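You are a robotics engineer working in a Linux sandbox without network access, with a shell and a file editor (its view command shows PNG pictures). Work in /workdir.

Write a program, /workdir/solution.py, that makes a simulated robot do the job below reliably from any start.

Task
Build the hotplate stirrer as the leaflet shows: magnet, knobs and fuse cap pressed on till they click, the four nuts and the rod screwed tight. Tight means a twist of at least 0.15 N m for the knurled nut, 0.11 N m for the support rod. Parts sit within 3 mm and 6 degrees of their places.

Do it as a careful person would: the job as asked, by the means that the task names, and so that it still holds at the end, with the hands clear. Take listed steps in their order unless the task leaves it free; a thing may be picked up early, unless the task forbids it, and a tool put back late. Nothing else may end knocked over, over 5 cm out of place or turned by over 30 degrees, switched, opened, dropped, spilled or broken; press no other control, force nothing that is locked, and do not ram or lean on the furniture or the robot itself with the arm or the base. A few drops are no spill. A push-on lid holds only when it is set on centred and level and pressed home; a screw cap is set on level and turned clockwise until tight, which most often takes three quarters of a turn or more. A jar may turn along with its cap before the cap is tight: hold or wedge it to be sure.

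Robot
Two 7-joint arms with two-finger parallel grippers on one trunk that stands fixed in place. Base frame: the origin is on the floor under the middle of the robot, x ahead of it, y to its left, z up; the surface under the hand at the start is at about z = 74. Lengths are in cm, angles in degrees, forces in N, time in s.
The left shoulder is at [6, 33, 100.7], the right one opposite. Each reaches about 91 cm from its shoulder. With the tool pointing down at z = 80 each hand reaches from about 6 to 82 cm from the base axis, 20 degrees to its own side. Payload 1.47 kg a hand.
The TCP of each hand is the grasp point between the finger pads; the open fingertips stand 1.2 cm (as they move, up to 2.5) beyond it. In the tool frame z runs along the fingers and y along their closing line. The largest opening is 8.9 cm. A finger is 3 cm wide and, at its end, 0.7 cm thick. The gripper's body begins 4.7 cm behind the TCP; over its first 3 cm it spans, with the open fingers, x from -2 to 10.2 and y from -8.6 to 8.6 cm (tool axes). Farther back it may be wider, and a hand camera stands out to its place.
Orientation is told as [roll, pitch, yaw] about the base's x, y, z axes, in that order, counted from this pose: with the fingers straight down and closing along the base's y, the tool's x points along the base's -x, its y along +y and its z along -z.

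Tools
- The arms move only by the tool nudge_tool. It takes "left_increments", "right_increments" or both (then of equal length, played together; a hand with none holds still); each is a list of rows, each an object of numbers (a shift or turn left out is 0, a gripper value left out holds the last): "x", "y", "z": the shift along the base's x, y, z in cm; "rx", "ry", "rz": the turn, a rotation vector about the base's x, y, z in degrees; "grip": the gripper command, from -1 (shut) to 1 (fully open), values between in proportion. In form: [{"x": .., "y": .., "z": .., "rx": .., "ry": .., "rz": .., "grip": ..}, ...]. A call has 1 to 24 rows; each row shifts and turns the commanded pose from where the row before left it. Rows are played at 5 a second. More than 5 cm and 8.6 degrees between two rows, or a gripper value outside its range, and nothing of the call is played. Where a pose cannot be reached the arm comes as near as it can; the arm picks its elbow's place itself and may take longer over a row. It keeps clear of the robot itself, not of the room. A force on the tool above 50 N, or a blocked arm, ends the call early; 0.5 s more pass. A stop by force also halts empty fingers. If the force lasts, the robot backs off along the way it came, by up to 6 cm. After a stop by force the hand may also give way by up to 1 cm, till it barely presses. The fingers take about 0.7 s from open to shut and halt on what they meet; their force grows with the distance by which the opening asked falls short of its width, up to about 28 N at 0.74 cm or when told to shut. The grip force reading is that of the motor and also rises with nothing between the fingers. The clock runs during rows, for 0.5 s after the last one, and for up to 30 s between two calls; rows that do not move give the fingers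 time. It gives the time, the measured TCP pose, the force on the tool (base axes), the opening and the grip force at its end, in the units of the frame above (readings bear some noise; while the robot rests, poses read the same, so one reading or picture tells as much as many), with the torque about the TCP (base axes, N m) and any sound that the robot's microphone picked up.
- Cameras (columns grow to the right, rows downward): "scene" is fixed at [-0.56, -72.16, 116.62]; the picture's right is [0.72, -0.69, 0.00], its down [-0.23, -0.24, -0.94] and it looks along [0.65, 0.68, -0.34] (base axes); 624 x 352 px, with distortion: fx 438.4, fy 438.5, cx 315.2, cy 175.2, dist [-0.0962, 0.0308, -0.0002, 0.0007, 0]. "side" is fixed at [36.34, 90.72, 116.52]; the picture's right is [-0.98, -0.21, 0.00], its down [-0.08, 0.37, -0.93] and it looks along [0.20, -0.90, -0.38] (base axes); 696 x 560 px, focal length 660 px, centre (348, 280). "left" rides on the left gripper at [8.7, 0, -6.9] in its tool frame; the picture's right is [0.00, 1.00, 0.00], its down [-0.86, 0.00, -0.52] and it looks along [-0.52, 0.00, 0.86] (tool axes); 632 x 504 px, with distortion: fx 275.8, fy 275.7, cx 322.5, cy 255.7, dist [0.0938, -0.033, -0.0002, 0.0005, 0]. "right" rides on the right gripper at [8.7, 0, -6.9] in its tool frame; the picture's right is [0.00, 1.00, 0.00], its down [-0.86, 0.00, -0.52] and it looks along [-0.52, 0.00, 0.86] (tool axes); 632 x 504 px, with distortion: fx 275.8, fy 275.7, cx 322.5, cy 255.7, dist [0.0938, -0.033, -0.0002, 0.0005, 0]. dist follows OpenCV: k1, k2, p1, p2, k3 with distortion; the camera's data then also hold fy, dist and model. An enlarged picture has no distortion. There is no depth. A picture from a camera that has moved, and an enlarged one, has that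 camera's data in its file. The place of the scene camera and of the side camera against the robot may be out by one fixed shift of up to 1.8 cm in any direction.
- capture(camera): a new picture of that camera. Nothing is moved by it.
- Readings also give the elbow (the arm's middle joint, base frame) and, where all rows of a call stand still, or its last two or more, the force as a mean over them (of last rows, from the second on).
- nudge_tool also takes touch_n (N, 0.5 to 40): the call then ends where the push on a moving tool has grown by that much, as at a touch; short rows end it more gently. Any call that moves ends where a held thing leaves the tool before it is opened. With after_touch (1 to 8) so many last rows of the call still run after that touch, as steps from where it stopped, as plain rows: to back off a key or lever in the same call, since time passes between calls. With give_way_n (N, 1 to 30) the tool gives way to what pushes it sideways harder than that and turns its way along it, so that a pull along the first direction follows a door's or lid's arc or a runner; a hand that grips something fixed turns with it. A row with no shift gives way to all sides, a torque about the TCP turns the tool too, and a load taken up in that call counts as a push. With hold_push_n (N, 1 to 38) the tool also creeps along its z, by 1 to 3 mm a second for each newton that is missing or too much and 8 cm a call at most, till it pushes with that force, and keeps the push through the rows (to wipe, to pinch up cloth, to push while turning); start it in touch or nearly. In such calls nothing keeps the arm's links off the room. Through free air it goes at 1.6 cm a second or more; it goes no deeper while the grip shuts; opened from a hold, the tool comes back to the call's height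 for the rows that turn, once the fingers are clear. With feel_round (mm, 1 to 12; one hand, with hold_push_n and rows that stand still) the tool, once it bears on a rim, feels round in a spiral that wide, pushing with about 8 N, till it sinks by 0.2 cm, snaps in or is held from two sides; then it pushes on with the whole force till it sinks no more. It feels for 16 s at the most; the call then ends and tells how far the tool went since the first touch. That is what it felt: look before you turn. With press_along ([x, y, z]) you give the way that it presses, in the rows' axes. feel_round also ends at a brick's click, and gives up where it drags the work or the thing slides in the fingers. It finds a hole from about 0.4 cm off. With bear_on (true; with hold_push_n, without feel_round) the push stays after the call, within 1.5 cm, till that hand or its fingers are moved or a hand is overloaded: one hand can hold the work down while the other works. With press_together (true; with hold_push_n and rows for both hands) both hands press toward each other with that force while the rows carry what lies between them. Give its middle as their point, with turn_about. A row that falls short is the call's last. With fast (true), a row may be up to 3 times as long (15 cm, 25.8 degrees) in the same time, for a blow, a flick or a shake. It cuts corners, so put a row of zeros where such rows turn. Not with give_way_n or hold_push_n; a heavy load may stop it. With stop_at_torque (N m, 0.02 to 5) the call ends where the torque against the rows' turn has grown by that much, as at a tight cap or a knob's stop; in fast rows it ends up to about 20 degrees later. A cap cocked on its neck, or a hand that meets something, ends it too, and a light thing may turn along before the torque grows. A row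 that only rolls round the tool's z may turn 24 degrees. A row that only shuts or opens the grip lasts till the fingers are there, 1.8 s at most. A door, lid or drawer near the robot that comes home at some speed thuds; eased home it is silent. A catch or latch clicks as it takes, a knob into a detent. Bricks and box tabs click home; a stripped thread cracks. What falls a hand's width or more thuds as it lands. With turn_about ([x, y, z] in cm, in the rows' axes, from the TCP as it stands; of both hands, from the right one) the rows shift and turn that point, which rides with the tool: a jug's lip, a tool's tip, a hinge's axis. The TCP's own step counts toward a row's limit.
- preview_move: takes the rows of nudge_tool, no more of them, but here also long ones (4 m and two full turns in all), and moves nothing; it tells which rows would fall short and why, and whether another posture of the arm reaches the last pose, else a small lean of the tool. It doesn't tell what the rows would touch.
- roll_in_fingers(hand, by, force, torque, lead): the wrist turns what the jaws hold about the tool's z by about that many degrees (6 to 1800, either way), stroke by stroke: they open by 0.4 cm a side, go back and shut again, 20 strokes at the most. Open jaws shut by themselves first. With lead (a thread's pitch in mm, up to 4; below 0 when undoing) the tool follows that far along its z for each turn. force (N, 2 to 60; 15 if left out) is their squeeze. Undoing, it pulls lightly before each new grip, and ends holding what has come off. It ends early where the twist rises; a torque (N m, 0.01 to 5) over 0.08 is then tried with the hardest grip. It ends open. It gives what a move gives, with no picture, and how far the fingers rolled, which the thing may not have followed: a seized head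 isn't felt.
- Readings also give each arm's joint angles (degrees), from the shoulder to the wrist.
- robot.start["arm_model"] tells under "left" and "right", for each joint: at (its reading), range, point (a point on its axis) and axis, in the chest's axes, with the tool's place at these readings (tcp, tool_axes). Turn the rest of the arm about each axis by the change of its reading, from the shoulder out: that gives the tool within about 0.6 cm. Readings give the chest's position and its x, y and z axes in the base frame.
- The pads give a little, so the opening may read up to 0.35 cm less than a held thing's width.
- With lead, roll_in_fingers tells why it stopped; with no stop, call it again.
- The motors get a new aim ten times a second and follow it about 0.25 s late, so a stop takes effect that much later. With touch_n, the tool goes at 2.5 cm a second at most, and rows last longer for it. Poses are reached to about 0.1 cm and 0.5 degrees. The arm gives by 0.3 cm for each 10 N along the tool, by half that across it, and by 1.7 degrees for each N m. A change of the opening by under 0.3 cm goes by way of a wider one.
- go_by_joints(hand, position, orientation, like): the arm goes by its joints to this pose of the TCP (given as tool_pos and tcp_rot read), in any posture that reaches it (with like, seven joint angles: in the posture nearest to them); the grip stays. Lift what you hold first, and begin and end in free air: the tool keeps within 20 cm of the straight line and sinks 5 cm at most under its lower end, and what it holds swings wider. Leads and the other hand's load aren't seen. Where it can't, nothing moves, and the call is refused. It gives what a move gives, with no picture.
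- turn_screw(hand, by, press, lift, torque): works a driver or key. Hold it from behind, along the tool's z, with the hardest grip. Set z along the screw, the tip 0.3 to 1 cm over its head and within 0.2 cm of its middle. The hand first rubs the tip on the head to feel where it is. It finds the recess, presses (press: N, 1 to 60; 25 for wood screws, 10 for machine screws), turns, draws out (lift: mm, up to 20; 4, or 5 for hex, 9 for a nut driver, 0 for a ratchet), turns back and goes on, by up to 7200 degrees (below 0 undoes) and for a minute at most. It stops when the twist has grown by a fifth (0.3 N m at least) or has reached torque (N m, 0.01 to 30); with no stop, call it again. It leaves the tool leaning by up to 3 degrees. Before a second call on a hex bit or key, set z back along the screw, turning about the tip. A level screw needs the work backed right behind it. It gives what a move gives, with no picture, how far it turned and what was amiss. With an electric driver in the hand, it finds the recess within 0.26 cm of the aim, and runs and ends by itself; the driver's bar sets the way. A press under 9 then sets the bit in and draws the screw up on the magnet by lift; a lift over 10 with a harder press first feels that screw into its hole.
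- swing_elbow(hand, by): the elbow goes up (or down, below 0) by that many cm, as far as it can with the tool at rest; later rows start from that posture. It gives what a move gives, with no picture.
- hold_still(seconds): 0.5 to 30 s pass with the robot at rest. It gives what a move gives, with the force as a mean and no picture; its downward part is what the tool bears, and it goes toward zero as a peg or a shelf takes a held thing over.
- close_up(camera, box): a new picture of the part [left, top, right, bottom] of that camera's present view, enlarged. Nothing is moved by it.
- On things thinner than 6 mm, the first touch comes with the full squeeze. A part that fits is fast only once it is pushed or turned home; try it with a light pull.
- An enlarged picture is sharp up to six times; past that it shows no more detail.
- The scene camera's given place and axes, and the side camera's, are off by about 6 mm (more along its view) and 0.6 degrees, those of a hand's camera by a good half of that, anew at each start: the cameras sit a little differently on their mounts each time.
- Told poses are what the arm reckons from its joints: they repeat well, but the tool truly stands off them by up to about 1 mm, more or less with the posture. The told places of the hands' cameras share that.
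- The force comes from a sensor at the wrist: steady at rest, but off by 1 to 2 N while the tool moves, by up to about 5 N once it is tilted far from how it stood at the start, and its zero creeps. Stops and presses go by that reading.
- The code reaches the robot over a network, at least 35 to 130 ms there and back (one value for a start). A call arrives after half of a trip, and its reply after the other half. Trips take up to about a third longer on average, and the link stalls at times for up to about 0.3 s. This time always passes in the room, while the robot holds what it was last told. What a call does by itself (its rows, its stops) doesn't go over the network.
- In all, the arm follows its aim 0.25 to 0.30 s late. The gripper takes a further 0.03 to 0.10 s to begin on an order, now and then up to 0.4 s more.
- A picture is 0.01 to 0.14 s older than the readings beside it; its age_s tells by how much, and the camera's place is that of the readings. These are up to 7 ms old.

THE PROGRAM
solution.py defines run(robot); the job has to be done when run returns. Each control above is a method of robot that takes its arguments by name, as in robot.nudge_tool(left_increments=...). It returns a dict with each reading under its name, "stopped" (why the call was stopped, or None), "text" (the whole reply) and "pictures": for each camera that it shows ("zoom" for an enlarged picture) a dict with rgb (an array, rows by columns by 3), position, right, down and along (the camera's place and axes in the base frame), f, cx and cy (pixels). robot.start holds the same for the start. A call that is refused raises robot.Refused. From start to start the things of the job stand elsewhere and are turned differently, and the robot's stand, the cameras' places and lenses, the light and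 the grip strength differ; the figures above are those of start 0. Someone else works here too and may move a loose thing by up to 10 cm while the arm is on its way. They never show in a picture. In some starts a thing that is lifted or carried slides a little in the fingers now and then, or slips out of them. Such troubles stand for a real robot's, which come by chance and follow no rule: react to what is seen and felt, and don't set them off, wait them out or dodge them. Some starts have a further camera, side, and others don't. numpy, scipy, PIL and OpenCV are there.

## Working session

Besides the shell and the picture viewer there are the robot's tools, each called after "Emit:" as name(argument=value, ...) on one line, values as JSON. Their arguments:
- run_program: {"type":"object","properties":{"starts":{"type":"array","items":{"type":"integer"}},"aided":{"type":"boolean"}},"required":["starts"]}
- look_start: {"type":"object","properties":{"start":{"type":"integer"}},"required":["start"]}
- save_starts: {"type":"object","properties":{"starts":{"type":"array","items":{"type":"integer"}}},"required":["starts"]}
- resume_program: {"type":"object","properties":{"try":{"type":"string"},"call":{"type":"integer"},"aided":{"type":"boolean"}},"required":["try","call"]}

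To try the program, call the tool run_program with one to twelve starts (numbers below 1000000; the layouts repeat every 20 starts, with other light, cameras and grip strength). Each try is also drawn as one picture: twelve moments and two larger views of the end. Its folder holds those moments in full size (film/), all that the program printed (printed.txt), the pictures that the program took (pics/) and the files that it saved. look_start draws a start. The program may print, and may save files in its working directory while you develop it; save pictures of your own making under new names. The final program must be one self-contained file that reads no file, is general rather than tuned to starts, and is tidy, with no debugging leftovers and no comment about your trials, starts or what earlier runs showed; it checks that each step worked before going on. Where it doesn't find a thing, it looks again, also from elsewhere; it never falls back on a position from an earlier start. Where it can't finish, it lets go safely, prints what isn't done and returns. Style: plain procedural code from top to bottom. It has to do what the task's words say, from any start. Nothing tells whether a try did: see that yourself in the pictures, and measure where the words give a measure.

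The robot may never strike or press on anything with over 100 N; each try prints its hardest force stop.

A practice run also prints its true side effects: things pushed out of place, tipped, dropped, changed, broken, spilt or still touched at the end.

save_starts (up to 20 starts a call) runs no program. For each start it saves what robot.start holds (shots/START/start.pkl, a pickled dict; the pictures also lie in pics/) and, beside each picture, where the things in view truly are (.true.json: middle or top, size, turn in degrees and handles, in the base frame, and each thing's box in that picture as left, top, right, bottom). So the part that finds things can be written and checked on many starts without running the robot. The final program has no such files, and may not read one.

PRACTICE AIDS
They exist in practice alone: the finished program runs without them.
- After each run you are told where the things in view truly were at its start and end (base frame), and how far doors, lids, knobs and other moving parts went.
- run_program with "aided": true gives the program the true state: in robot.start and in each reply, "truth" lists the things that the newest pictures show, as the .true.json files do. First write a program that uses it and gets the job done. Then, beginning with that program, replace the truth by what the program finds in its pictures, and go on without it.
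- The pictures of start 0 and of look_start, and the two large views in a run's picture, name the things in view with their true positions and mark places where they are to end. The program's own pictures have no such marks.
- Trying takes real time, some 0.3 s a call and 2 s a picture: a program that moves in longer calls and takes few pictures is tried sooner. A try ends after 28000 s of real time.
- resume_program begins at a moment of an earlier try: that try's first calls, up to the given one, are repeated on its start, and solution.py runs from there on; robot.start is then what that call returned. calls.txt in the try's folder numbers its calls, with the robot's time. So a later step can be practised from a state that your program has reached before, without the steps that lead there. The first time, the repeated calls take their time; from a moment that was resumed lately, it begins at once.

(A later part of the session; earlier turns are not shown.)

```bash
cd /workdir; ls runs/029_start1013/fits | tail -24; sed -n 960,968p runs/029_start1013/trace.txt | cut -c1-200; cat src/30_find.py
```

```text
089.pkl
089_off_centre_housing.jpg
090.pkl
090_inspect_top.jpg
091.pkl
091_off_centre_top.jpg
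092.pkl
092_off_centre_housing.jpg
093.pkl
093_inspect_top.jpg
094.pkl
094_off_centre_top.jpg
095.pkl
095_off_centre_housing.jpg
096.pkl
096_inspect_rod.jpg
097.pkl
097_inspect_rod.jpg
098.pkl
098_inspect_rod.jpg
099.pkl
099_inspect_rod.jpg
100.pkl
100_inspect_rod.jpg
[803 1442 4189] off_centre #95 housing [55.08 -2.64 78.65] yaw -176.4 tilt 0.0 support 0.69 moved [-0.01  0.01 -0.  ] 
[803 1442 4189] off_centre [-0.06 -0.14  0.  ] cpu 0.3
[803 1442 4189] DONE top
[803 1442 4189] build_in ('rod', 11.31, 5, 5.8, 7.1, 4)
[804 1445 4194]    . nudge 7  l [59.41, 12.9, 102.95] [0.0, 0.2, 149.5] F[0.1, 0.7, -0.8] T[-0.1, 0.02, -0.02] w0.00/21 q[54, 23, -43, 82, 16, 80, -20]  
[806 1448 4198]    . nudge 10  l [59.45, 12.88, 103.04] [0.0, 0.1, 89.3] F[0.4, 1.1, -0.7] T[-0.17, 0.07, -0.01] w0.00/21 q[48, 22, -34, 82, 12, 80, -78]  
[807 1448 4200] inspect #96 rod [59.98 12.55 86.17] yaw 0.0 tilt 0.0 support 0.30 moved [ 0.59 -0.34  1.16] 
[807 1448 4200] forget rod
[808 1452 4205]    . nudge 15  l [33.21, 21.28, 104.06] [0.2, -0.5, -8.2] F[0.3, 0.9, -0.6] T[-0.13, 0.05, -0.01] w8.87/0 q[58, -41, -25, 136, -17, 82, -147]  


# ---------------------------------------------------------------- finding things in pictures

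# The ranges of L, a and b that a colour has once the light is evened out.
COLOURS = {
    'table': ((45, -4, 8), (80, 4, 17)), 'mat': ((36, -4, -9), (62, 3, -1.5)), 'paper': ((48, -6, -1), (100, 3, 7.5)),
    'white': ((72, -6, -3), (100, 4, 10.5)), 'black': ((0, -4, -7), (32, 5, 5)), 'red': ((15, 24, 5), (70, 90, 42)),
    'blue': ((10, -10, -90), (70, 40, -24)), 'gold': ((20, -9, 19), (100, 18, 90)), 'green': ((15, -90, 7), (70, -16, 60)),
    'teal': ((3, -25, -7), (60, -4.5, 6)), 'bright': ((69, -6, 1), (100, 4, 11))}

# For each kind: its colour, how high over the table that lies, and the ranges of its patch's narrow and wide side.
PATCHES = {
    'housing': ('teal', 3.5, (13, 26), (20, 38)),
    'board': ('green', 1.2, (4, 7.5), (9, 15.5)), 'panel': ('white', 1.2, (6, 9.5), (11, 17.5)),
    'magnet': ('black', 1.1, (4.1, 5.8), (4.3, 7)),
    'red knob': ('red', 1.3, (2.2, 4), (2.7, 6)), 'blue knob': ('blue', 1.3, (2.2, 4), (2.7, 6)),
    'nut': ('gold', 0.9, (1.1, 2.9), (1.8, 4)), 'cap': ('black', 1.3, (1.7, 3.1), (1.9, 5)),
    'spacer': ('bright', 1.8, (0.8, 2.3), (1.1, 4.2))}

# Where the other things belong on their mat.
ON_MAT = {'top': (8.5, -8.5, 2.2), 'shield': (-8.5, 8.5, 2.2), 'heater': (8.5, 8.5, 2.2), 'rod': (-5.8, -12.5, MAT),
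          'fuse': (-4.0, -4.5, MAT)}

# The smallest turn about its z after which a thing is the same again; 0 for round things.
SYMMETRY = {'housing': 360, 'board': 360, 'panel': 360, 'shield': 90, 'heater': 90, 'top': 90}
ONE_WAY_UP = ('cap', 'red knob', 'blue knob', 'nut')

CHART = np.stack(np.meshgrid(np.arange(10, 120, 0.5), np.arange(-85, 85, 0.5), TABLE + 0.3, indexing='ij'), -1)[:, :, 0]


def tip_reach(width):
    """How far the fingertips stand beyond the TCP at an opening."""
    return np.sqrt(5.5 ** 2 - (width / 2 - 0.89) ** 2) - 2.96


def finger_shape(width):
    """Both fingers in the tool frame, with the edges that the hand's camera sees."""
    tip, lines, blocks = tip_reach(width), [], []
    for side in (-1, 1):
        y = lambda beyond: side * (width / 2 + beyond)
        lines += [(1.567, y(0.7), tip - 0.15, 1.567, y(0.7), tip - 1.0), (1.567, y(0.25), tip, 1.567, y(0.55), tip),
                  (1.1, y(0), tip + 0.12, -1.1, y(0), tip + 0.12), (-1.474, y(0), tip - 0.5, -1.474, y(0), tip - 3.4),
                  (0.76, y(1.4), tip - 1.5, 0.76, y(1.4), tip - 3.0)]
        for half, thick, start, end in ((1.55, 0.7, 3.6, 0), (0.8, 1.4, 4.5, 1.0), (1.0, 2.5, 5.5, 3.4)):
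            blocks.append((-half, half, *sorted((y(0), y(thick))), tip - start, tip - end))
        blocks.append((-1.3, 1.3, *sorted((side * 1.0, side * (4.5 + 0.4 * width))), -6.5, tip - 5.0))
    return dict(step=0.1, rough=0.02, lines=lines, blocks=blocks)


def camera_error(view, width):
    """How a hand's camera sits off its told place, from a view of the fingers given in the tool frame."""
    shape = dict(finger_shape(width), blocks=[])
    guesses = scan(view, shape, [pose_of([0, 0, z]) for z in np.arange(-1.2, 1.25, 0.1)], 1.3, 0.06)
    seen, support = best_fit([view], shape, best_of(guesses, 4), [0.4, 0.4, 0.4, 0.3, 0.3, 0.3], 0.08)
    # The pads' visible edges lie a little behind the ends of the fingers.
    true_camera = shifted(np.linalg.inv(seen) @ view['camera'], [0.05, 0, -0.28])
    return np.linalg.inv(view['camera']) @ true_camera, support


def table_tint(views):
    """The table's colour in one camera, scaled to a green of 1."""
    pixels = np.concatenate([cv2.blur(view['rgb'], (5, 5))[::4, ::4].reshape(-1, 3) for view in views]).astype(float)
    warmth = (pixels[:, 0] - pixels[:, 2]) / (pixels.sum(1) + 1)
    pale = (pixels.min(1) > 60) & (warmth < 0.17)
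    warm = pixels[pale & (warmth > np.percentile(warmth[pale], 85))]
    return np.median(warm / warm[:, 1:2], 0).astype(np.float32)


def sort_colours(view, tint):
    """Adds to a view the mask of each colour, and the mask of all that the hand does not cover."""
    rows, columns = view['rgb'].shape[:2]
    grid = np.stack(np.meshgrid(np.arange(2, columns, 4), np.arange(2, rows, 4)), -1)
    ground = on_level(view, grid, TABLE).reshape(-1, 3)
    covered = behind(*view['hidden_by'][0], ground, view['camera'][:3, 3], 0.25).reshape(grid.shape[:2])
    view['open'] = cv2.resize(np.uint8(~covered), (columns, rows), interpolation=cv2.INTER_NEAREST)
    rgb = cv2.GaussianBlur(view['rgb'].astype(np.float32), (0, 0), 0.7) / tint
    ratios, green = rgb[..., ::2] / (rgb[..., 1:2] + 0.5), rgb[..., 1]
    table = (np.abs(ratios - 1).max(2) < 0.035) * (green > 60) * view['open']
    mat = (np.abs(ratios - [0.89, 1.21]).max(2) < 0.035) * (green > 45) * view['open'] * 0.1
    sums = np.dstack([green * (table + mat / 0.74) + 0.015, table + mat + 0.0001]).astype(np.float32)
    sums = cv2.resize(cv2.GaussianBlur(cv2.resize(sums, (40, 32), interpolation=cv2.INTER_AREA), (0, 0), 4), (columns, rows))
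    even = rgb * (sums[..., 1] / sums[..., 0])[..., None] * np.float32([170, 160, 140]) / 255
    lab = cv2.cvtColor(np.clip(even, 0, 1), cv2.COLOR_RGB2Lab)
    view['masks'] = {name: ((lab >= low) & (lab <= high)).all(2) * view['open'] for name, (low, high) in COLOURS.items()}
    view['warmth'] = lab[..., 2]
    view['masks']['bright'] &= lab[..., 0] > cv2.medianBlur(np.uint8(lab[..., 0]), 31) + 7


def patches_of(view, kind):
    """The middle of each patch in a view that has the colour and the size of a kind."""
    colour, height, narrow, wide = PATCHES[kind]
    size = 9 if kind == 'housing' else 3
    mask = cv2.morphologyEx(view['masks'][colour], cv2.MORPH_CLOSE, np.ones((size, size), np.uint8))
    cv2.drawContours(mask, cv2.findContours(mask, cv2.RETR_EXTERNAL, cv2.CHAIN_APPROX_NONE)[0], -1, 1, -1)
    mask = cv2.morphologyEx(mask, cv2.MORPH_OPEN, np.ones((5, 5) if narrow[0] > 1.5 else (3, 3), np.uint8))
    found = []
    for contour in cv2.findContours(mask, cv2.RETR_EXTERNAL, cv2.CHAIN_APPROX_NONE)[0]:
        points = on_level(view, contour[:, 0], TABLE + height)[:, :2].astype(np.float32)
        (x, y), (a, b), angle = cv2.minAreaRect(points)
        sized = narrow[0] < min(a, b) < narrow[1] and wide[0] < max(a, b) < wide[1]
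        if sized and cv2.contourArea(points) > 0.45 * a * b and gap((x, y), view['camera'][:3, 3]) < 60:
            found.append(np.array([x, y, TABLE + height]))
    return found


def motors_in(view):
    """The middle of each place in a view that has the motor's outline, with brass in the centre."""
    places = CHART[::12, ::12].reshape(-1, 3)
    places = places[in_picture(view, project(view, places)[0], -20) & (gap(places.T, view['camera'][:3, 3]) < 55)]
    spots = [[0, 0, 3.1]] + [1.4 * direction(way) + [0, 0, 3.0] for way in range(0, 360, 45)]
    found = []
    for pose in best_of(scan(view, SHAPES['motor'], [pose_of(place) for place in places], 3.1, 0.2), 10):
        warmth = sample(cv2.blur(view['warmth'], (3, 3)), project(view, carry(pose, spots))[0][None])[0]
        if warmth[0] > np.median(warmth[1:]) + 3 and np.median(warmth[1:]) < 4:
            found.append(middle_of('motor', pose))
    return found


def chart_of(views):
    """For table, mat and paper: in what share of the views each cell of the chart has that colour."""
    sums = 0
    for view in views:
        pixels = project(view, CHART)[0]
        layers = np.dstack([view['masks'][name] for name in ('table', 'mat', 'paper')] + [view['open']])
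        sums = sums + sample(layers.astype(np.float32), pixels) * in_picture(view, pixels)[..., None]
    return dict(zip(('table', 'mat', 'paper'), np.moveaxis(sums[..., :3] / np.maximum(sums[..., 3:], 0.5), 2, 0)))


def best_rectangle(chart, colour, depth, width, allowed):
    """The pose at which a rectangle of a colour stands out best from the table, and how well (0 to 1)."""
    best = (None, 0.0)
    for yaw in range(-20, 21, 2):
        cells = local(flat_pose(0, 0, 0, yaw), np.stack(np.meshgrid(*[np.arange(-26, 26.1, 0.5)] * 2, 0, indexing='ij'), -1))
        outside = (np.abs(cells[:, :, 0, :2]) - [depth / 2, width / 2]).max(2)
        kernel = -np.sign(outside) * (np.abs(outside) < 2)
        scores = cv2.filter2D(chart[colour] - chart['table'], -1, kernel / np.abs(kernel).sum(), borderType=cv2.BORDER_CONSTANT)
        cell = np.unravel_index((scores * allowed).argmax(), scores.shape)
        if scores[cell] > best[1]:
            best = (flat_pose(*CHART[cell][:2], TABLE, yaw), scores[cell])
    return best


def stances(kind):
    """The ways in which a loose thing may be turned."""
    if kind in SYMMETRY:
        return [turn([0, 0, yaw]) for yaw in range(0, SYMMETRY[kind], 4)]
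    steepest = 0 if kind in ('fuse', 'rod') else 36 if kind in ('motor', 'magnet') else 90
    return [turn([0, 0, way]) @ turn([0, tilt, 0]) for tilt in range(0, steepest + 1, 18)
            for way in np.linspace(0, 360, max(1, int(20 * np.sin(np.radians(tilt)))), endpoint=False)]


def measure(views, kind, middle, span):
    """The pose of a thing whose middle lies within a span of the given point, and the share of its edges found."""
    shape = SHAPES[kind]
    step = max(0.6 * shape['step'], span / 15)
    guesses = [centred(kind, middle, axes) for axes in stances(kind)]
    results = scan_together(views, shape, guesses, span, step)
    guesses = best_of(results, 4)
    stands = kind in ('housing', 'fuse', 'rod')
    if SYMMETRY.get(kind) == 360:
        # Turned end for end, such a thing shows much the same edges, so both ways round are tried.
        guesses += best_of([result for result in results if result[1][:3, 0] @ guesses[0][:3, 0] < 0], 2)
    if not stands:
        tips = [np.eye(3)] + [turn(7 * direction(way)) for way in range(0, 360, 60)]
        tipped = [centred(kind, middle_of(kind, guess), tip @ guess[:3, :3]) for guess in guesses for tip in tips]
        guesses = best_of(scan_together(views, shape, tipped, 0.8, max(0.08, 0.5 * shape['step'])), 4) + guesses[4:]
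    slack = [0.7, 0.7, 0.7, 0.2, 0.2, 4] if stands else [0.7, 0.7, 0.7, 10, 10, 10]
    pose, support = best_fit(views, shape, guesses, slack, 1.3 * step)
    if support < 0.85 and BOUNDS[kind][1] > 2:
        # The height is what the pictures tell least well, so other heights along the line of sight are tried too.
        sight = pose[:3, 3] - np.mean([view['camera'][:3, 3] for view in views], 0)
        guesses = [shifted(start, rise * sight / sight[2]) for start in (pose, guesses[0]) for rise in (-1.2, -0.8, -0.4, 0, 0.4, 0.8, 1.2)]
        guesses = best_of(scan_together(views, shape, guesses, 0.6, 0.15), 3) + guesses[:7]
        pose, support = best_fit(views, shape, guesses, slack, 0.4)
    if tilt_of(pose) < 25:
        level = centred(kind, middle_of(kind, pose), turn([0, 0, heading(pose[:3, 0])]))
        level, level_support = fit(views, shape, level, [0.3, 0.3, 0.3, 0.01, 0.01, 2], 0.1 if tilt_of(pose) < 1.5 else 0.25)
        if tilt_of(pose) < (1.5 if kind in SYMMETRY else 4) or level_support > support - 0.05:
            return level, level_support
    return pose, support


def end_for_end(kind, pose):
    return centred(kind, middle_of(kind, pose), pose[:3, :3] @ turn([180, 0, 0]))


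def right_way_round(views, kind, pose, expected):
    """The pose of a thing with its proper top as its top. An open end has a dark middle, a nut's underside a countersink."""
    radius, height = BOUNDS[kind][[1, 5]]
    ends = [pose, end_for_end(kind, pose)]
    eyes = [(local(end, view['camera'][:3, 3]) - [0, 0, height], view, index) for view in views for index, end in enumerate(ends)]
    _, best_view, index = max(eyes, key=lambda eye: eye[0][2] / np.linalg.norm(eye[0]))

    def lightness(view, *sizes):
        circles = [[size * direction(way) + [0, 0, height] for way in range(0, 360, 15)] for size in sizes]
        return sample(view['lab'], project(view, carry(ends[index], circles))[0])[..., 0]

    if kind != 'nut':
        is_top = np.median(lightness(best_view, 0.15)) > 0.55 * np.median(lightness(best_view, 0.85 * radius))
    elif tilt_of(ends[index]) > 50:
        is_top = ends[index][:3, 2] @ expected[:3, 2] > 0
    else:
        is_top = all(np.median(np.abs(lightness(view, 0.38) - lightness(view, 0.52)))
                     < 0.24 * np.percentile(lightness(view, 0.55, 0.7, 0.85), 90) for view in views)
    return ends[index if is_top else 1 - index]


def covered(things, view, point, margin=0.15):
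    """Whether a known thing other than a mat stands at a point, or in front of it."""
    eye = view['camera'][:3, 3]
    beyond = point + (point - eye) * 0.9 / np.linalg.norm(point - eye)
    return any(behind(dict(blocks=[BOUNDS[thing['kind']]]) if thing['kind'] in SYMMETRY else SHAPES[thing['kind']],
                      thing['pose'], [beyond], eye, margin)[0] for thing in things if not thing['kind'].endswith('mat'))


def showing(views, point, count):
    """The few views that show a point largest."""
    def size(view):
        pixel, scale = project(view, point)
        shown = in_picture(view, pixel, 2 * scale) and view['open'][int(pixel[1]), int(pixel[0])]
        return -scale * shown
    return [view for view in sorted(views, key=size)[:count] if size(view) < 0]


def hints_of(view, kind, things):
    """The points in a view at which the middle of a thing of a kind may lie."""
    if kind in PATCHES:
        hints = patches_of(view, kind)
    elif kind in ON_MAT:
        mats = [thing['pose'] for thing in things if thing['kind'] == 'plates mat']
        hints = [middle_of(kind, mat @ pose_of(ON_MAT[kind])) for mat in mats]
    else:
        hints = motors_in(view)
    return [hint for hint in hints if kind in ON_MAT or not covered(things, view, hint)]


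def sightings(views, kind, things):
    """The poses at which things of a kind seem to be, apart from the known things; the likeliest first."""
    radius = BOUNDS[kind][1]
    groups = []
    for view in views:
        for hint in hints_of(view, kind, things):
            group = next((group for group in groups if gap(group[0][1], hint) < radius + 0.8), None)
            if group is None:
                groups.append(group := [])
            group.append((project(view, hint)[1] ** 2, hint))
    results = []
    for group in groups:
        weights, hints = zip(*group)
        middle = np.average(hints, 0, weights)
        seen_in = showing([view for view in views if kind in ON_MAT or not covered(things, view, middle)], middle, 3)
        if not seen_in:
            continue
        if radius > 2 or kind == 'rod':
            pose, merit = measure(seen_in, kind, middle, 3.0 if kind == 'housing' else 1.5)
        else:
            pose = centred(kind, middle, np.eye(3))
            merit = min(1.0, sum(weights) / sum(project(view, middle)[1] ** 2 for view in seen_in)) + 0.01 * len(hints)
        if merit > 0.3 and pose[2, 3] > TABLE - 1.2:
            results.append((merit, pose))
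    return sorted(results, key=lambda result: -result[0])


def find_furniture(views, chart):
    """The mats, the trays and the leaflet, as far as the views show them."""
    x, y = CHART[..., 0], CHART[..., 1]
    papered = cv2.blur(chart['paper'], (71, 19)) > 0.6
    things = []
    for kind, colour, depth, width, allowed in (
            ('plates mat', 'mat', 33, 33, (x > 35) & (y > 5)), ('parts mat', 'mat', 33, 33, (x > 35) & (y < -5)),
            ('tray', 'mat', 42.6, 14, (x > 55) & (y > 35)), ('tray', 'mat', 42.6, 14, (x > 55) & (y < -35)),
            ('leaflet', 'paper', 12, 42, (x > 60) & (x < 104) & (np.abs(y) < 25) & papered)):
        pose, contrast = best_rectangle(chart, colour, depth, width, allowed)
        if contrast > 0.2:
            pose = pose @ pose_of([-depth / 2 if kind == 'leaflet' else 0, 0, 0])
            things.append(dict(kind=kind, pose=fit(views, SHAPES[kind], pose, [1.5, 1.5, 0.01, 0.01, 0.01, 3], 1.0)[0]))
    return things
```

View /workdir/runs/029_start1013/fits/096_inspect_rod.jpg

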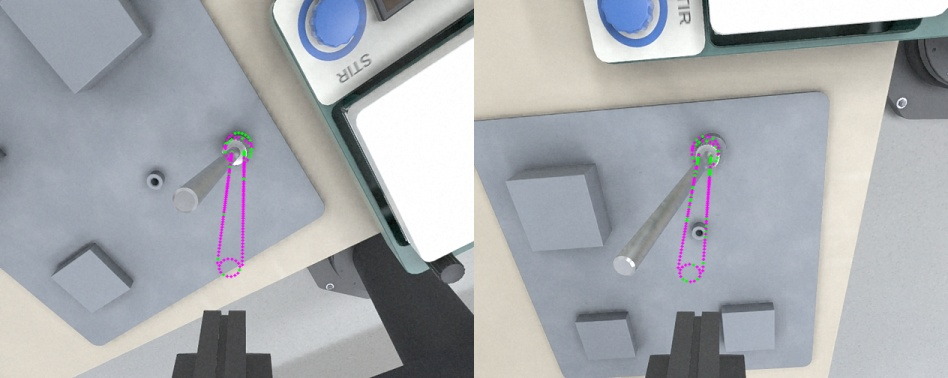

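View /workdir/runs/029_start1013/fits/097_inspect_rod.jpg

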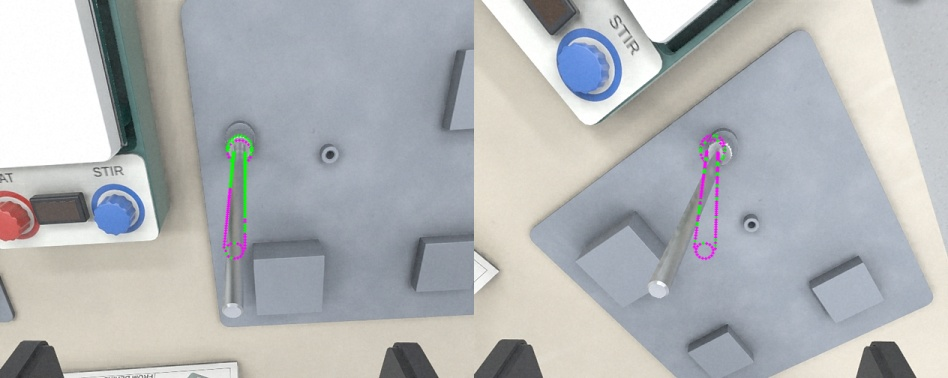

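```bash
cd /workdir; cat fitlib.py; cat src/10_shapes.py; cat src/20_fit.py
```

```text
import pickle, numpy as np, cv2, glob
src=''.join(open(f).read() for f in sorted(glob.glob('/workdir/src/*.py')))
exec(src)
np.set_printoptions(precision=2,suppress=True,linewidth=200)
def load(path):
    d=pickle.load(open(path,'rb'))
    for v in d['views']:
        v['rgb']=cv2.imdecode(v['png'],1)
        lab=cv2.cvtColor(v['rgb'].astype(np.float32)/255,cv2.COLOR_RGB2Lab)*np.float32([1,1.3,1.3]); v['lab']=cv2.GaussianBlur(lab,(0,0),1.0)
    return d
def draw(view,shape,pose,size=None):
    im=(255*(view['rgb']/255.)**.7).astype(np.uint8)
    P,N,_=visible_edges(view,shape,pose)
    if len(P)>=3:
        off,cl=nearest_edges(view,P,N,shape['rough']); px,sc=project(view,P)
        for p,o,c,s in zip(px,off,cl,sc):
            cv2.circle(im,tuple(int(v) for v in np.round(p*8)),9,(0,255,0) if c>.5 and abs(o)<1.3*max(shape['rough'],.8/s) else (255,0,255),-1,cv2.LINE_AA,3)
    return im if size is None else cv2.resize(im,size,interpolation=cv2.INTER_AREA)
def save(name,ims): cv2.imwrite('/workdir/tmp/'+name,np.hstack(ims)[...,::-1])

# ---------------------------------------------------------------- shapes
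# A shape stands on its origin, with z up. Its edges are rings (x, y, radius, z), frames (x0, x1, y0, y1, z, corner),
# lines (two ends) and the sides of its posts. Its solids are posts (x, y, radius, z0, z1) and blocks (x0 ... z1).
# step is the spacing of the points along its edges, rough how far the real edges may stray from them.
# The x of the housing, the board and the panel points to the stirrer's rear.

TABLE = 74.0
MAT = 0.6
HOLES = [(5.0, 5.0), (5.0, -5.0), (-5.0, 5.0), (-5.0, -5.0)]
STUDS = [(2.11 + x, y) for x, y in HOLES]
# The gripper's body, the box on its back and its camera, in the tool frame.
HAND_BLOCKS = [(-2, 2.2, -4.6, 4.6, -7.7, -4.7), (-3, 3, -4.6, 4.6, -14, -7.7), (-5, -3, -2.5, 2.5, -11.5, -7.3),
               (3, 6, -2, 2, -10.5, -7.5), (6, 10.2, -2.3, 2.3, -10, -5.9)]
SHAPES = {
    'hand': dict(blocks=HAND_BLOCKS + [(-1.6, 1.6, -3.8, 3.8, -3, 2.6), (-1.3, 1.3, -5.5, 5.5, -6.5, -2.4)],
                 posts=[(0, 0, 5.2, -30, -14)]),
    'housing': dict(
        step=0.5, rough=0.04,
        frames=[(-12.86, 12.86, -7.76, 7.76, 5.75, 1.4), (-4.93, 9.49, -7.32, 7.32, 5.75, 0.9),
                (-12.33, -5.48, -7.32, 7.32, 5.75, 0.9)],
        rings=[(2.11, 0, 2.58, 2.29), (2.11, 0, 2.28, 2.29), (11.31, 5, 1.19, 7.1), (11.31, 5, 0.41, 7.1)]
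        + [(x, y, 0.24, 9.32) for x, y in STUDS],
        posts=[(x, y, 0.3, 5.8, 9.3) for x, y in STUDS] + [(x, y, 0.88, 1.5, 5.8) for x, y in STUDS]
        + [(11.31, 5, 1.19, 5.8, 7.1), (11.31, -5, 1.07, 5.8, 7.3), (11.31, -5, 0.6, 7.3, 8.0)],
        blocks=[(-12.4, 12.4, 7.32, 7.76, 0, 5.72), (-12.4, 12.4, -7.76, -7.32, 0, 5.72),
                (-12.86, -12.33, -7.3, 7.3, 0, 5.72), (9.49, 12.86, -7.3, 7.3, 0, 5.72),
                (-5.48, -4.93, -7.3, 7.3, 0, 5.72), (-12.4, 12.4, -7.3, 7.3, 0, 1.4)]),
    'spacer': dict(
        step=0.12, rough=0.025, posts=[(0, 0, 0.8, 0, 2.0)],
        rings=[(0, 0, 0.8, 0.08), (0, 0, 0.78, 1.96), (0, 0, 0.35, 0.07), (0, 0, 0.35, 1.93)]),
    'nut': dict(
        step=0.12, rough=0.05, posts=[(0, 0, 1.08, 0, 1.0)],
        rings=[(0, 0, 1.03, 0.04), (0, 0, 1.03, 0.96), (0, 0, 0.33, 0.02), (0, 0, 0.33, 0.98)]),
    'red knob': dict(step=0.12, rough=0.07, posts=[(0, 0, 1.47, 0, 1.78)], rings=[(0, 0, 1.43, 0), (0, 0, 1.46, 1.75)]),
    'cap': dict(step=0.1, rough=0.06, posts=[(0, 0, 1.03, 0, 2.0)], rings=[(0, 0, 1.0, 0), (0, 0, 1.02, 1.97)]),
    'magnet': dict(
        step=0.2, rough=0.03, posts=[(0, 0, 2.39, 0, 1.0)],
        rings=[(0, 0, 2.39, 0), (0, 0, 2.39, 1.0), (0, 0, 1.08, 1.0), (0, 0, 0.42, 1.0)]),
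    'motor': dict(
        step=0.2, rough=0.03, posts=[(0, 0, 2.19, 0, 2.85), (0, 0, 0.25, 3.1, 4.1)],
        rings=[(0, 0, 2.19, z) for z in (0.2, 0.79, 2.18, 2.82)] + [(0, 0, 1.99, 3.03), (0, 0, 0.61, 3.11)]),
    'fuse': dict(step=0.06, rough=0.02, posts=[(0, 0, 0.31, 1.2, 3.15)], rings=[(0, 0, 0.24, 3.2), (0, 0, 0.31, 2.54)]),
    'rod': dict(
        step=0.3, rough=0.03, posts=[(0, 0, 0.5, 2.9, 21.1), (0, 0, 1.1, 1.3, 2.85)],
        rings=[(0, 0, 0.41, 21.2), (0, 0, 1.06, 2.9), (0, 0, 1.1, 1.3)]),
    'board': dict(
        step=0.3, rough=0.035,
        frames=[(-2.8, 2.8, -6.5, 6.5, 0.16, 0.4), (-0.885, 0.885, -1.78, 1.78, 1.98, 0.1), (1.55, 2.4, 2.2, 3.4, 1.0, 0.05)]
        + [(-1.29, 0.09, y - 0.69, y + 0.69, 1.15, 0.1) for y in (-4.62, 4.62)],
        rings=[(1.8, -5.57, 0.25, 0.16), (1.8, 5.57, 0.25, 0.16)],
        posts=[(-0.6, -4.62, 0.29, 1.15, 3.77), (-0.6, 4.62, 0.29, 1.15, 3.77)],
        blocks=[(-2.8, 2.8, -6.5, 6.5, 0, 0.16), (-0.885, 0.885, -1.78, 1.78, 0.1, 1.98), (1.55, 2.4, 2.2, 3.4, 0.1, 1.0),
                (-1.29, 0.09, -5.31, -3.93, 0.1, 1.15), (-1.29, 0.09, 3.93, 5.31, 0.1, 1.15)]),
    'panel': dict(
        step=0.3, rough=0.035, frames=[(-3.8, 3.8, -7.59, 7.59, 0.33, 0.9), (-1.4, 1.13, -2.09, 2.09, 1.25, 0.2)],
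        rings=[(-0.68, y, radius, 0.33) for y in (-4.6, 4.6) for radius in (1.76, 2.24)],
        blocks=[(-3.8, 3.8, -7.59, 7.59, 0, 0.33), (-1.3, 1.1, -2.09, 2.09, 0.3, 1.25)]),
    'shield': dict(
        step=0.4, rough=0.04, frames=[(-6.6, 6.6, -6.6, 6.6, 0.94, 0.3), (-6.6, 6.6, -6.6, 6.6, 0, 0.3)],
        rings=[(x, y, 0.36, 0.13) for x, y in HOLES],
        blocks=[(-6.6, 6.6, -6.6, 6.6, 0, 0.13), (-6.6, -6.45, -6.6, 6.6, 0, 0.94), (6.45, 6.6, -6.6, 6.6, 0, 0.94),
                (-6.6, 6.6, -6.6, -6.45, 0, 0.94), (-6.6, 6.6, 6.45, 6.6, 0, 0.94)]),
    'heater': dict(
        step=0.4, rough=0.04, frames=[(-6.3, 6.3, -6.3, 6.3, 0.34, 0.7)],
        rings=[(x, y, 0.366, 0.34) for x, y in HOLES] + [(0, 0, 0.99, 1.5), (0, 0, 4.19, 0.87), (0, 0, 2.56, 0.93)],
        posts=[(0, 0, 0.99, 0.34, 1.5)], blocks=[(-6.3, 6.3, -6.3, 6.3, 0, 0.34)]),
    'top': dict(
        step=0.4, rough=0.05, frames=[(-6.79, 6.79, -6.79, 6.79, 2.3, 1.0), (-6.8, 6.8, -6.8, 6.8, 0, 1.0)],
        blocks=[(-6.8, 6.8, -6.8, 6.8, 0, 2.3)]),
    'parts mat': dict(
        step=0.7, rough=0.08,
        frames=[(-16.5, 16.5, -16.5, 16.5, MAT, 1.2), (0.7, 3.7, -12.1, -3.1, 1.4, 0.1), (9.6, 13.6, -11.1, -4.1, 1.4, 0.1)],
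        posts=[(-4.9, y, 0.25, MAT, 1.3) for y in (11.9, 5.9, -0.1, -6.1)],
        blocks=[(-16.5, 16.5, -16.5, 16.5, 0, MAT), (0.7, 3.7, -12.1, -3.1, 0, 1.4), (9.6, 13.6, -11.1, -4.1, 0, 1.4)]),
    'plates mat': dict(
        step=0.7, rough=0.08, frames=[(-16.5, 16.5, -16.5, 16.5, MAT, 1.2)],
        posts=[(-4, -4.5, 0.77, MAT, 1.76), (-5.8, -12.5, 1.28, MAT, 1.9)],
        blocks=[(-16.5, 16.5, -16.5, 16.5, 0, MAT), (-12, -5, 5, 12, 0, 2.2), (5, 12, 5, 12, 0, 2.2), (5, 12, -12, -5, 0, 4.1)]),
    'tray': dict(step=0.7, rough=0.1, frames=[(-21.3, 21.3, -7, 7, MAT, 1.2)], blocks=[(-21.3, 21.3, -7, 7, 0, 2.2)]),
    'leaflet': dict(
        step=0.7, rough=0.1, lines=[(0, -21, 0.3, 0, 21, 0.3), (0, -21, 0.3, 15.4, -21, 28), (0, 21, 0.3, 15.4, 21, 28)],
        blocks=[(1.3 * i, 19, -21, 21, 0, 2.4 * (i + 1)) for i in range(13)]),
}
SHAPES['blue knob'] = SHAPES['red knob']


def bounds_of(shape):
    """The block that holds all the solids of a shape."""
    solids = np.array(shape.get('blocks', []) + [(x - r, x + r, y - r, y + r, z0, z1) for x, y, r, z0, z1 in shape.get('posts', [])])
    return np.where([1, 0, 1, 0, 1, 0], solids.min(0), solids.max(0))


BOUNDS = {kind: bounds_of(shape) for kind, shape in SHAPES.items()}


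# ---------------------------------------------------------------- poses

def turn(vector):
    """Rotation matrix of a rotation vector."""
    return Rotation.from_rotvec(np.array(vector, float), degrees=True).as_matrix()


def turn_vector(matrix):
    return Rotation.from_matrix(matrix).as_rotvec(degrees=True)


def pose_of(position, axes=np.eye(3)):
    pose = np.eye(4)
    pose[:3, :3], pose[:3, 3] = axes, position
    return pose


def flat_pose(x, y, z, yaw=0.0):
    return pose_of([x, y, z], turn([0, 0, yaw]))


def shifted(pose, shift):
    return pose_of(pose[:3, 3] + shift, pose[:3, :3])


def carry(pose, points):
    """Points given in the frame of a pose, in the base frame."""
    return np.asarray(points, float) @ pose[:3, :3].T + pose[:3, 3]


def local(pose, points):
    """Points of the base frame, in the frame of a pose."""
    return (np.asarray(points, float) - pose[:3, 3]) @ pose[:3, :3]


def heading(vector):
    return np.degrees(np.arctan2(vector[1], vector[0]))


def direction(angle):
    return np.array([np.cos(np.radians(angle)), np.sin(np.radians(angle)), 0.0])


def tilt_of(pose):
    return np.degrees(np.arccos(np.clip(pose[2, 2], -1, 1)))


def wrapped(angle, period=360.0):
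    return (angle + period / 2) % period - period / 2


def gap(a, b):
    """Distance of two points, seen from above."""
    return np.hypot(a[0] - b[0], a[1] - b[1])


def middle_of(kind, pose):
    return carry(pose, [0, 0, BOUNDS[kind][5] / 2])


def centred(kind, middle, axes):
    """The pose of a thing with these axes whose middle is at the given point."""
    return pose_of(middle - axes[:, 2] * BOUNDS[kind][5] / 2, axes)


def upright_along(axis):
    """Axes with z along the given one and y level."""
    return turn([0, 0, heading(axis)]) @ turn([0, np.degrees(np.arccos(np.clip(axis[2], -1, 1))), 0])


# ---------------------------------------------------------------- fitting shapes to pictures

def make_view(picture, mount_error=np.eye(4)):
    """A picture with its camera's pose, corrected by how the camera really sits."""
    told = pose_of(picture['position'], np.column_stack([picture['right'], picture['down'], picture['along']]))
    told[:3, :3] = Rotation.from_matrix(told[:3, :3]).as_matrix()
    rgb = np.asarray(picture['rgb'], np.uint8)
    lab = cv2.cvtColor(rgb.astype(np.float32) / 255, cv2.COLOR_RGB2Lab) * np.float32([1, 1.3, 1.3])
    return dict(camera=told @ mount_error, f=picture['f'], centre=np.array([picture['cx'], picture['cy']]),
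                rgb=rgb, lab=cv2.GaussianBlur(lab, (0, 0), 1.0), hidden_by=[])


def project(view, points):
    """Pixels of points, and the pixels that a cm spans there."""
    seen = local(view['camera'], points)
    scale = view['f'] / np.maximum(seen[..., 2], 1.0)
    return seen[..., :2] * scale[..., None] + view['centre'], scale


def on_level(view, pixels, z):
    """Where the rays through pixels meet the level z."""
    flat = (np.asarray(pixels, float) - view['centre']) / view['f']
    rays = np.concatenate([flat, np.ones_like(flat[..., :1])], -1) @ view['camera'][:3, :3].T
    eye = view['camera'][:3, 3]
    return eye + rays * ((z - eye[2]) / np.minimum(rays[..., 2:], -1e-3))


def sample(image, pixels):
    """Image values at a two-dimensional array of pixels."""
    return cv2.remap(image, pixels.astype(np.float32), None, cv2.INTER_LINEAR, borderMode=cv2.BORDER_REPLICATE)


def in_picture(view, pixels, border=3):
    rows, columns = view['rgb'].shape[:2]
    return ((pixels > border) & (pixels < [columns - 1 - border, rows - 1 - border])).all(-1)


def behind(shape, pose, points, eye, margin):
    """Which points the solids of a shape, grown by a margin, hide from the eye."""
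    start = local(pose, points)
    ray = local(pose, eye) - start + 1e-9
    length = np.linalg.norm(ray, axis=1)
    hidden = np.zeros(len(start), bool)
    for x0, x1, y0, y1, z0, z1 in shape.get('blocks', ()):
        a = (np.array([x0, y0, z0]) - margin - start) / ray
        b = (np.array([x1, y1, z1]) + margin - start) / ray
        enter = np.maximum(np.minimum(a, b).max(1), 0.3 / length)
        hidden |= enter < np.minimum(np.maximum(a, b).min(1), 1)
    for x, y, radius, z0, z1 in shape.get('posts', ()):
        off = start[:, :2] - [x, y]
        square = (ray[:, :2] ** 2).sum(1)
        middle = -(off * ray[:, :2]).sum(1) / square
        half = np.sqrt(np.maximum(middle ** 2 - ((off ** 2).sum(1) - (radius + margin) ** 2) / square, 0))
        a, b = (z0 - margin - start[:, 2]) / ray[:, 2], (z1 + margin - start[:, 2]) / ray[:, 2]
        enter = np.maximum(np.maximum(middle - half, np.minimum(a, b)), 0.3 / length)
        hidden |= enter < np.minimum(np.minimum(middle + half, np.maximum(a, b)), 1)
    return hidden


def outline(shape, eye):
    """Points and tangents along all the edges of a shape, for an eye given in the shape's frame."""
    step = shape['step']
    lines = [(np.array(line[:3], float), np.array(line[3:], float)) for line in shape.get('lines', ())]
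    points, tangents = [], []
    for x, y, radius, z in shape.get('rings', ()):
        angle = np.linspace(0, 2 * np.pi, max(16, int(6.3 * radius / step)), endpoint=False)
        points.append(np.column_stack([x + radius * np.cos(angle), y + radius * np.sin(angle), 0 * angle + z]))
        tangents.append(np.column_stack([-np.sin(angle), np.cos(angle), 0 * angle]))
    for x0, x1, y0, y1, z, corner in shape.get('frames', ()):
        lines += [(np.array([x0 + corner, y, z]), np.array([x1 - corner, y, z])) for y in (y0, y1)]
        lines += [(np.array([x, y0 + corner, z]), np.array([x, y1 - corner, z])) for x in (x0, x1)]
    for x, y, radius, z0, z1 in shape.get('posts', ()):
        toward = eye[:2] - [x, y]
        spread = np.degrees(np.arccos(min(1.0, radius / (np.hypot(*toward) + 1e-6))))
        for side in (-1, 1):
            foot = np.array([x, y, 0]) + radius * direction(heading(toward) + side * spread)
            lines.append((foot + [0, 0, z0], foot + [0, 0, z1]))
    for a, b in lines:
        count = max(3, int(np.linalg.norm(b - a) / step))
        points.append(a + np.outer((np.arange(count) + 0.5) / count, b - a))
        tangents.append(np.tile((b - a) / np.linalg.norm(b - a), (count, 1)))
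    return np.concatenate(points), np.concatenate(tangents)


def visible_edges(view, shape, pose):
    """The edge points of a shape that a view can show, in the base frame, with their normals in the picture."""
    eye = view['camera'][:3, 3]
    points, tangents = outline(shape, local(pose, eye))
    points, tangents = carry(pose, points), tangents @ pose[:3, :3].T
    pixels = project(view, points)[0]
    shown = in_picture(view, pixels) & ~behind(shape, pose, points, eye, -0.03)
    for other, other_pose in view['hidden_by']:
        shown &= ~behind(other, other_pose, points, eye, 0.1)
    along = project(view, points + 0.01 * tangents)[0] - pixels
    normals = along[:, ::-1] * [1, -1] / (np.linalg.norm(along, axis=1, keepdims=True) + 1e-12)
    return points[shown], normals[shown], shown


def nearest_edges(view, points, normals, reach):
    """For each point, how far along its normal the likeliest edge lies (cm), and how clear that edge is (0 to 1)."""
    pixels, scale = project(view, points)
    half = int(np.clip(2 * reach * np.median(scale), 3, 60))
    steps = np.arange(-half - 1, half + 2)
    line = pixels[:, None] + steps[:, None] * normals[:, None]
    across = 1.5 * normals[:, None, ::-1] * [1, -1]
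    profile = (sample(view['lab'], line - across) + sample(view['lab'], line) + sample(view['lab'], line + across)) / 3
    slope = np.linalg.norm(profile[:, 2:] - profile[:, :-2], axis=2) / 2
    before, here, after = slope[:, :-2], slope[:, 1:-1], slope[:, 2:]
    nearness = np.exp(-0.5 * (steps[2:-2] / np.maximum(reach * scale, 1.5)[:, None]) ** 2)
    merit = np.where((here >= before) & (here > after), here / (here + 1.5) * nearness, 0)
    pick = np.arange(len(points)), merit.argmax(1)
    bend = np.maximum(2 * here[pick] - before[pick] - after[pick], 1e-6)
    offset = steps[2:-2][pick[1]] + np.clip((after[pick] - before[pick]) / (2 * bend), -0.5, 0.5)
    clear = np.clip((here[pick] - 0.25) / 0.6, 0, 1) * (merit[pick] > 0)
    return offset / scale, clear


def edge_pulls(view, shape, pose, reach):
    """The edge points that a view shows; along what, how far and how surely it pulls each; and which lie on an edge."""
    points, normals, _ = visible_edges(view, shape, pose)
    if len(points) < 6:
        return np.zeros((0, 3)), np.zeros((0, 3)), np.zeros(0), np.zeros(0), np.zeros(0)
    offset, clear = nearest_edges(view, points, normals, reach)
    seen = local(view['camera'], points)
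    push = np.column_stack([normals, -(normals * seen[:, :2]).sum(1) / seen[:, 2]]) @ view['camera'][:3, :3].T
    grain = max(shape['rough'], 0.8 / np.median(project(view, points)[1]))
    weight = clear / (1 + (offset / max(reach, grain)) ** 2) ** 2 / (1.5 * grain) ** 2
    return points, push, offset, weight, clear * (np.abs(offset) < 1.3 * grain)


def fit(views, shape, guess, slack, reach=0.3, axes=np.eye(3)):
    """Moves a shape onto the edges in the views. Gives its pose, and the share of its edges that were found.

    slack tells how far the pose may be off the guess: three shifts and three turns, along the given axes.
    """
    pose = guess.copy()
    frame = np.kron(np.eye(2), axes.T)
    stiffness = frame.T @ np.diag(1 / np.r_[slack[:3], np.radians(slack[3:])] ** 2) @ frame
    for width in np.r_[np.geomspace(reach, shape['rough'], 7), [shape['rough']] * 2]:
        strain = np.r_[pose[:3, 3] - guess[:3, 3], np.radians(turn_vector(pose[:3, :3] @ guess[:3, :3].T))]
        points, push, offset, weight, found = map(np.concatenate, zip(*[edge_pulls(view, shape, pose, width) for view in views]))
        rows = np.column_stack([push, np.cross(points - pose[:3, 3], push)])
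        step = np.linalg.solve(stiffness + rows.T @ (rows * weight[:, None]), rows.T @ (weight * offset) - stiffness @ strain)
        pose = pose_of(pose[:3, 3] + step[:3], turn(np.degrees(step[3:])) @ pose[:3, :3])
    return pose, (np.mean(found) if len(found) >= 15 else 0.0)


def best_fit(views, shape, guesses, slack, reach):
    return max((fit(views, shape, guess, slack, reach) for guess in guesses), key=lambda result: result[1])


def fit_with_camera(views, shape, pose, certainty):
    """Fits a level shape of known height together with the camera's seat on its hand, which the views then take on.

    certainty is the inverse of the seat's covariance in the tool frame. Gives the pose and the new certainty.
    """
    strain = np.zeros(6)
    for width in np.geomspace(0.3, shape['rough'], 6):
        matrix, vector = np.eye(9), np.r_[-certainty @ strain, 0, 0, 0]
        matrix[:6, :6] = certainty
        for view in views:
            points, push, offset, weight, _ = edge_pulls(view, shape, pose, width)
            inner, against = local(view['tool'], points), -push @ view['tool'][:3, :3]
            rows = np.column_stack([against, np.cross(inner, against), push[:, :2], np.cross(points - pose[:3, 3], push)[:, 2]])
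            weight = weight * 15 / max(len(points), 15)
            matrix, vector = matrix + rows.T @ (rows * weight[:, None]), vector + rows.T @ (weight * offset)
        step = np.linalg.solve(matrix, vector)
        strain += step[:6]
        pose = pose_of(pose[:3, 3] + [step[6], step[7], 0], turn([0, 0, np.degrees(step[8])]) @ pose[:3, :3])
        for view in views:
            view['camera'] = view['tool'] @ pose_of(step[:3], turn(np.degrees(step[3:6]))) @ np.linalg.solve(view['tool'], view['camera'])
    return pose, np.linalg.inv(np.linalg.inv(matrix)[:6, :6])


def edge_field(view, blur):
    """The direction of the edges at each pixel, as a doubled angle, smeared over some pixels."""
    lab = cv2.GaussianBlur(view['lab'], (0, 0), max(0.5, blur / 3))
    dx, dy = cv2.Sobel(lab, -1, 1, 0, scale=0.125), cv2.Sobel(lab, -1, 0, 1, scale=0.125)
    xx, yy, xy = (dx * dx).sum(2), (dy * dy).sum(2), (dx * dy).sum(2)
    field = np.dstack([xx - yy, 2 * xy]) / (xx + yy + 0.5)[..., None]
    return cv2.GaussianBlur(field, (0, 0), blur)


def scan(view, shape, guesses, span, step):
    """Slides each guess over a level grid; gives the best place of each as (score, pose)."""
    scale = project(view, guesses[0][:3, 3])[1]
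    field = edge_field(view, max(0.7, 0.5 * step * scale))
    ticks = np.arange(-span, span + step / 2, step)
    shifts = np.array([[x, y, 0] for x in ticks for y in ticks])
    results = []
    for guess in guesses:
        points, normals, _ = visible_edges(view, shape, guess)
        if len(points) < 10:
            results.append((0.0, guess))
            continue
        few = slice(None, None, 1 + len(points) // 200)
        points, normals = points[few], normals[few]
        pixels = project(view, points + shifts[:, None])[0]
        doubled = np.column_stack([normals[:, 0] ** 2 - normals[:, 1] ** 2, 2 * normals[:, 0] * normals[:, 1]])
        scores = ((sample(field, pixels) * doubled).sum(2) * in_picture(view, pixels)).mean(1)
        results.append((scores.max(), shifted(guess, shifts[scores.argmax()])))
    return results


def best_of(results, count):
    """The poses of the best few (score, pose) pairs."""
    return [pose for _, pose in sorted(results, key=lambda result: -result[0])[:count]]


def scan_together(views, shape, guesses, span, step):
    """Scans every view, and sets each guess where the rays to its best places meet."""
    middle = np.array([0, 0, bounds_of(shape)[5] / 2])
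    results = []
    for guess, found in zip(guesses, zip(*[scan(view, shape, guesses, span, step) for view in views])):
        matrix = np.diag([0, 0, 0.002])
        vector = matrix @ carry(guess, middle)
        for view, (_, pose) in zip(views, found):
            ray = carry(pose, middle) - view['camera'][:3, 3]
            across = np.eye(3) - np.outer(ray, ray) / (ray @ ray)
            matrix, vector = matrix + across, vector + across @ carry(pose, middle)
        shift = np.linalg.solve(matrix, vector) - carry(guess, middle)
        results.append((np.mean([score for score, _ in found]), shifted(guess, shift)))
    return results
```

```bash
cd /workdir; ls runs/029_start1013; ls runs/029_start1013/pics | wc -l; ls runs/029_start1013/film; cat tmp/t_meas.py
```

```text
calls.txt
film
film.png
fits
job_000_fuse.pkl
job_083_board.pkl
job_112_motor.pkl
job_140_cap.pkl
job_180_panel.pkl
job_206_magnet.pkl
job_225_redknob.pkl
job_245_blueknob.pkl
job_270_shield.pkl
job_299_spacer.pkl
job_321_spacer.pkl
job_342_spacer.pkl
job_369_spacer.pkl
job_405_heater.pkl
job_426_nut.pkl
job_501_nut.pkl
job_569_nut.pkl
job_639_nut.pkl
job_728_top.pkl
job_803_rod.pkl
pics
printed.txt
solution.py
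trace.txt
344
00_0s.png
01_71s.png
02_112s.png
03_191s.png
04_280s.png
05_390s.png
06_536s.png
07_742s.png
08_965s.png
09_1193s.png
10_1397s.png
11_1619s.png
import sys,glob,time; sys.path.insert(0,'/workdir')
from fitlib import *
from multiprocessing import Pool
def one(f):
    d=pickle.load(open(f,'rb'))
    if d['tag']=='inspect' and BOUNDS[d['kind']][1]>2 and d['support']<0.85:
        d=load(f); t=time.process_time()
        pose,s=measure(d['views'],d['kind'],d['guess'],2.0)
        e=lambda p: (middle_of(d['kind'],p)-d['truth']['centre']) if d['truth'] else ''
        if abs(s-d['support'])>0.04 or np.linalg.norm(pose[:3,3]-d['pose'][:3,3])>0.12: return '%s %s old %.2f %s T%.1f new %.2f %s T%.1f cpu %.1f'%(f[5:],d['kind'],d['support'],e(d['pose']),tilt_of(d['pose']),s,e(pose),tilt_of(pose),time.process_time()-t)
        return ''
    if d['tag']=='track_housing':
        d=load(f); t=time.process_time(); view=d['views'][0]; g=d['extra'][0]
        turned = [g @ flat_pose(0, 0, 0, yaw) for yaw in np.arange(-4, 4.1, 0.5)]
        guesses = [g] + best_of(scan(view, SHAPES['housing'], turned, 1.2, 0.12), 3)
        pose, s = best_fit([view], SHAPES['housing'], guesses, [0.3, 0.3, 0.001, 0.001, 0.001, 1.5], 0.25)
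        e=lambda p: (middle_of(d['kind'],p)-d['truth']['centre'])[:2] if d['truth'] else ''
        if s<0.55 or abs(s-d['support'])>0.06 or np.linalg.norm(pose[:3,3]-d['pose'][:3,3])>0.08: return '%s TRACK old %.2f %s new %.2f %s dyaw %.1f cpu %.1f'%(f[5:],d['support'],e(d['pose']),s,e(pose),heading(pose[:3,0])-heading(d['pose'][:3,0]),time.process_time()-t)
        return ''
fs=sorted(sum([glob.glob('runs/%s_start*/fits/*.pkl'%r) for r in sys.argv[1:]],[]))
with Pool(2) as p: r=p.map(one,fs)
print('\n'.join(x for x in r if x)); print(sum(x=='' for x in r),'unchanged')
```

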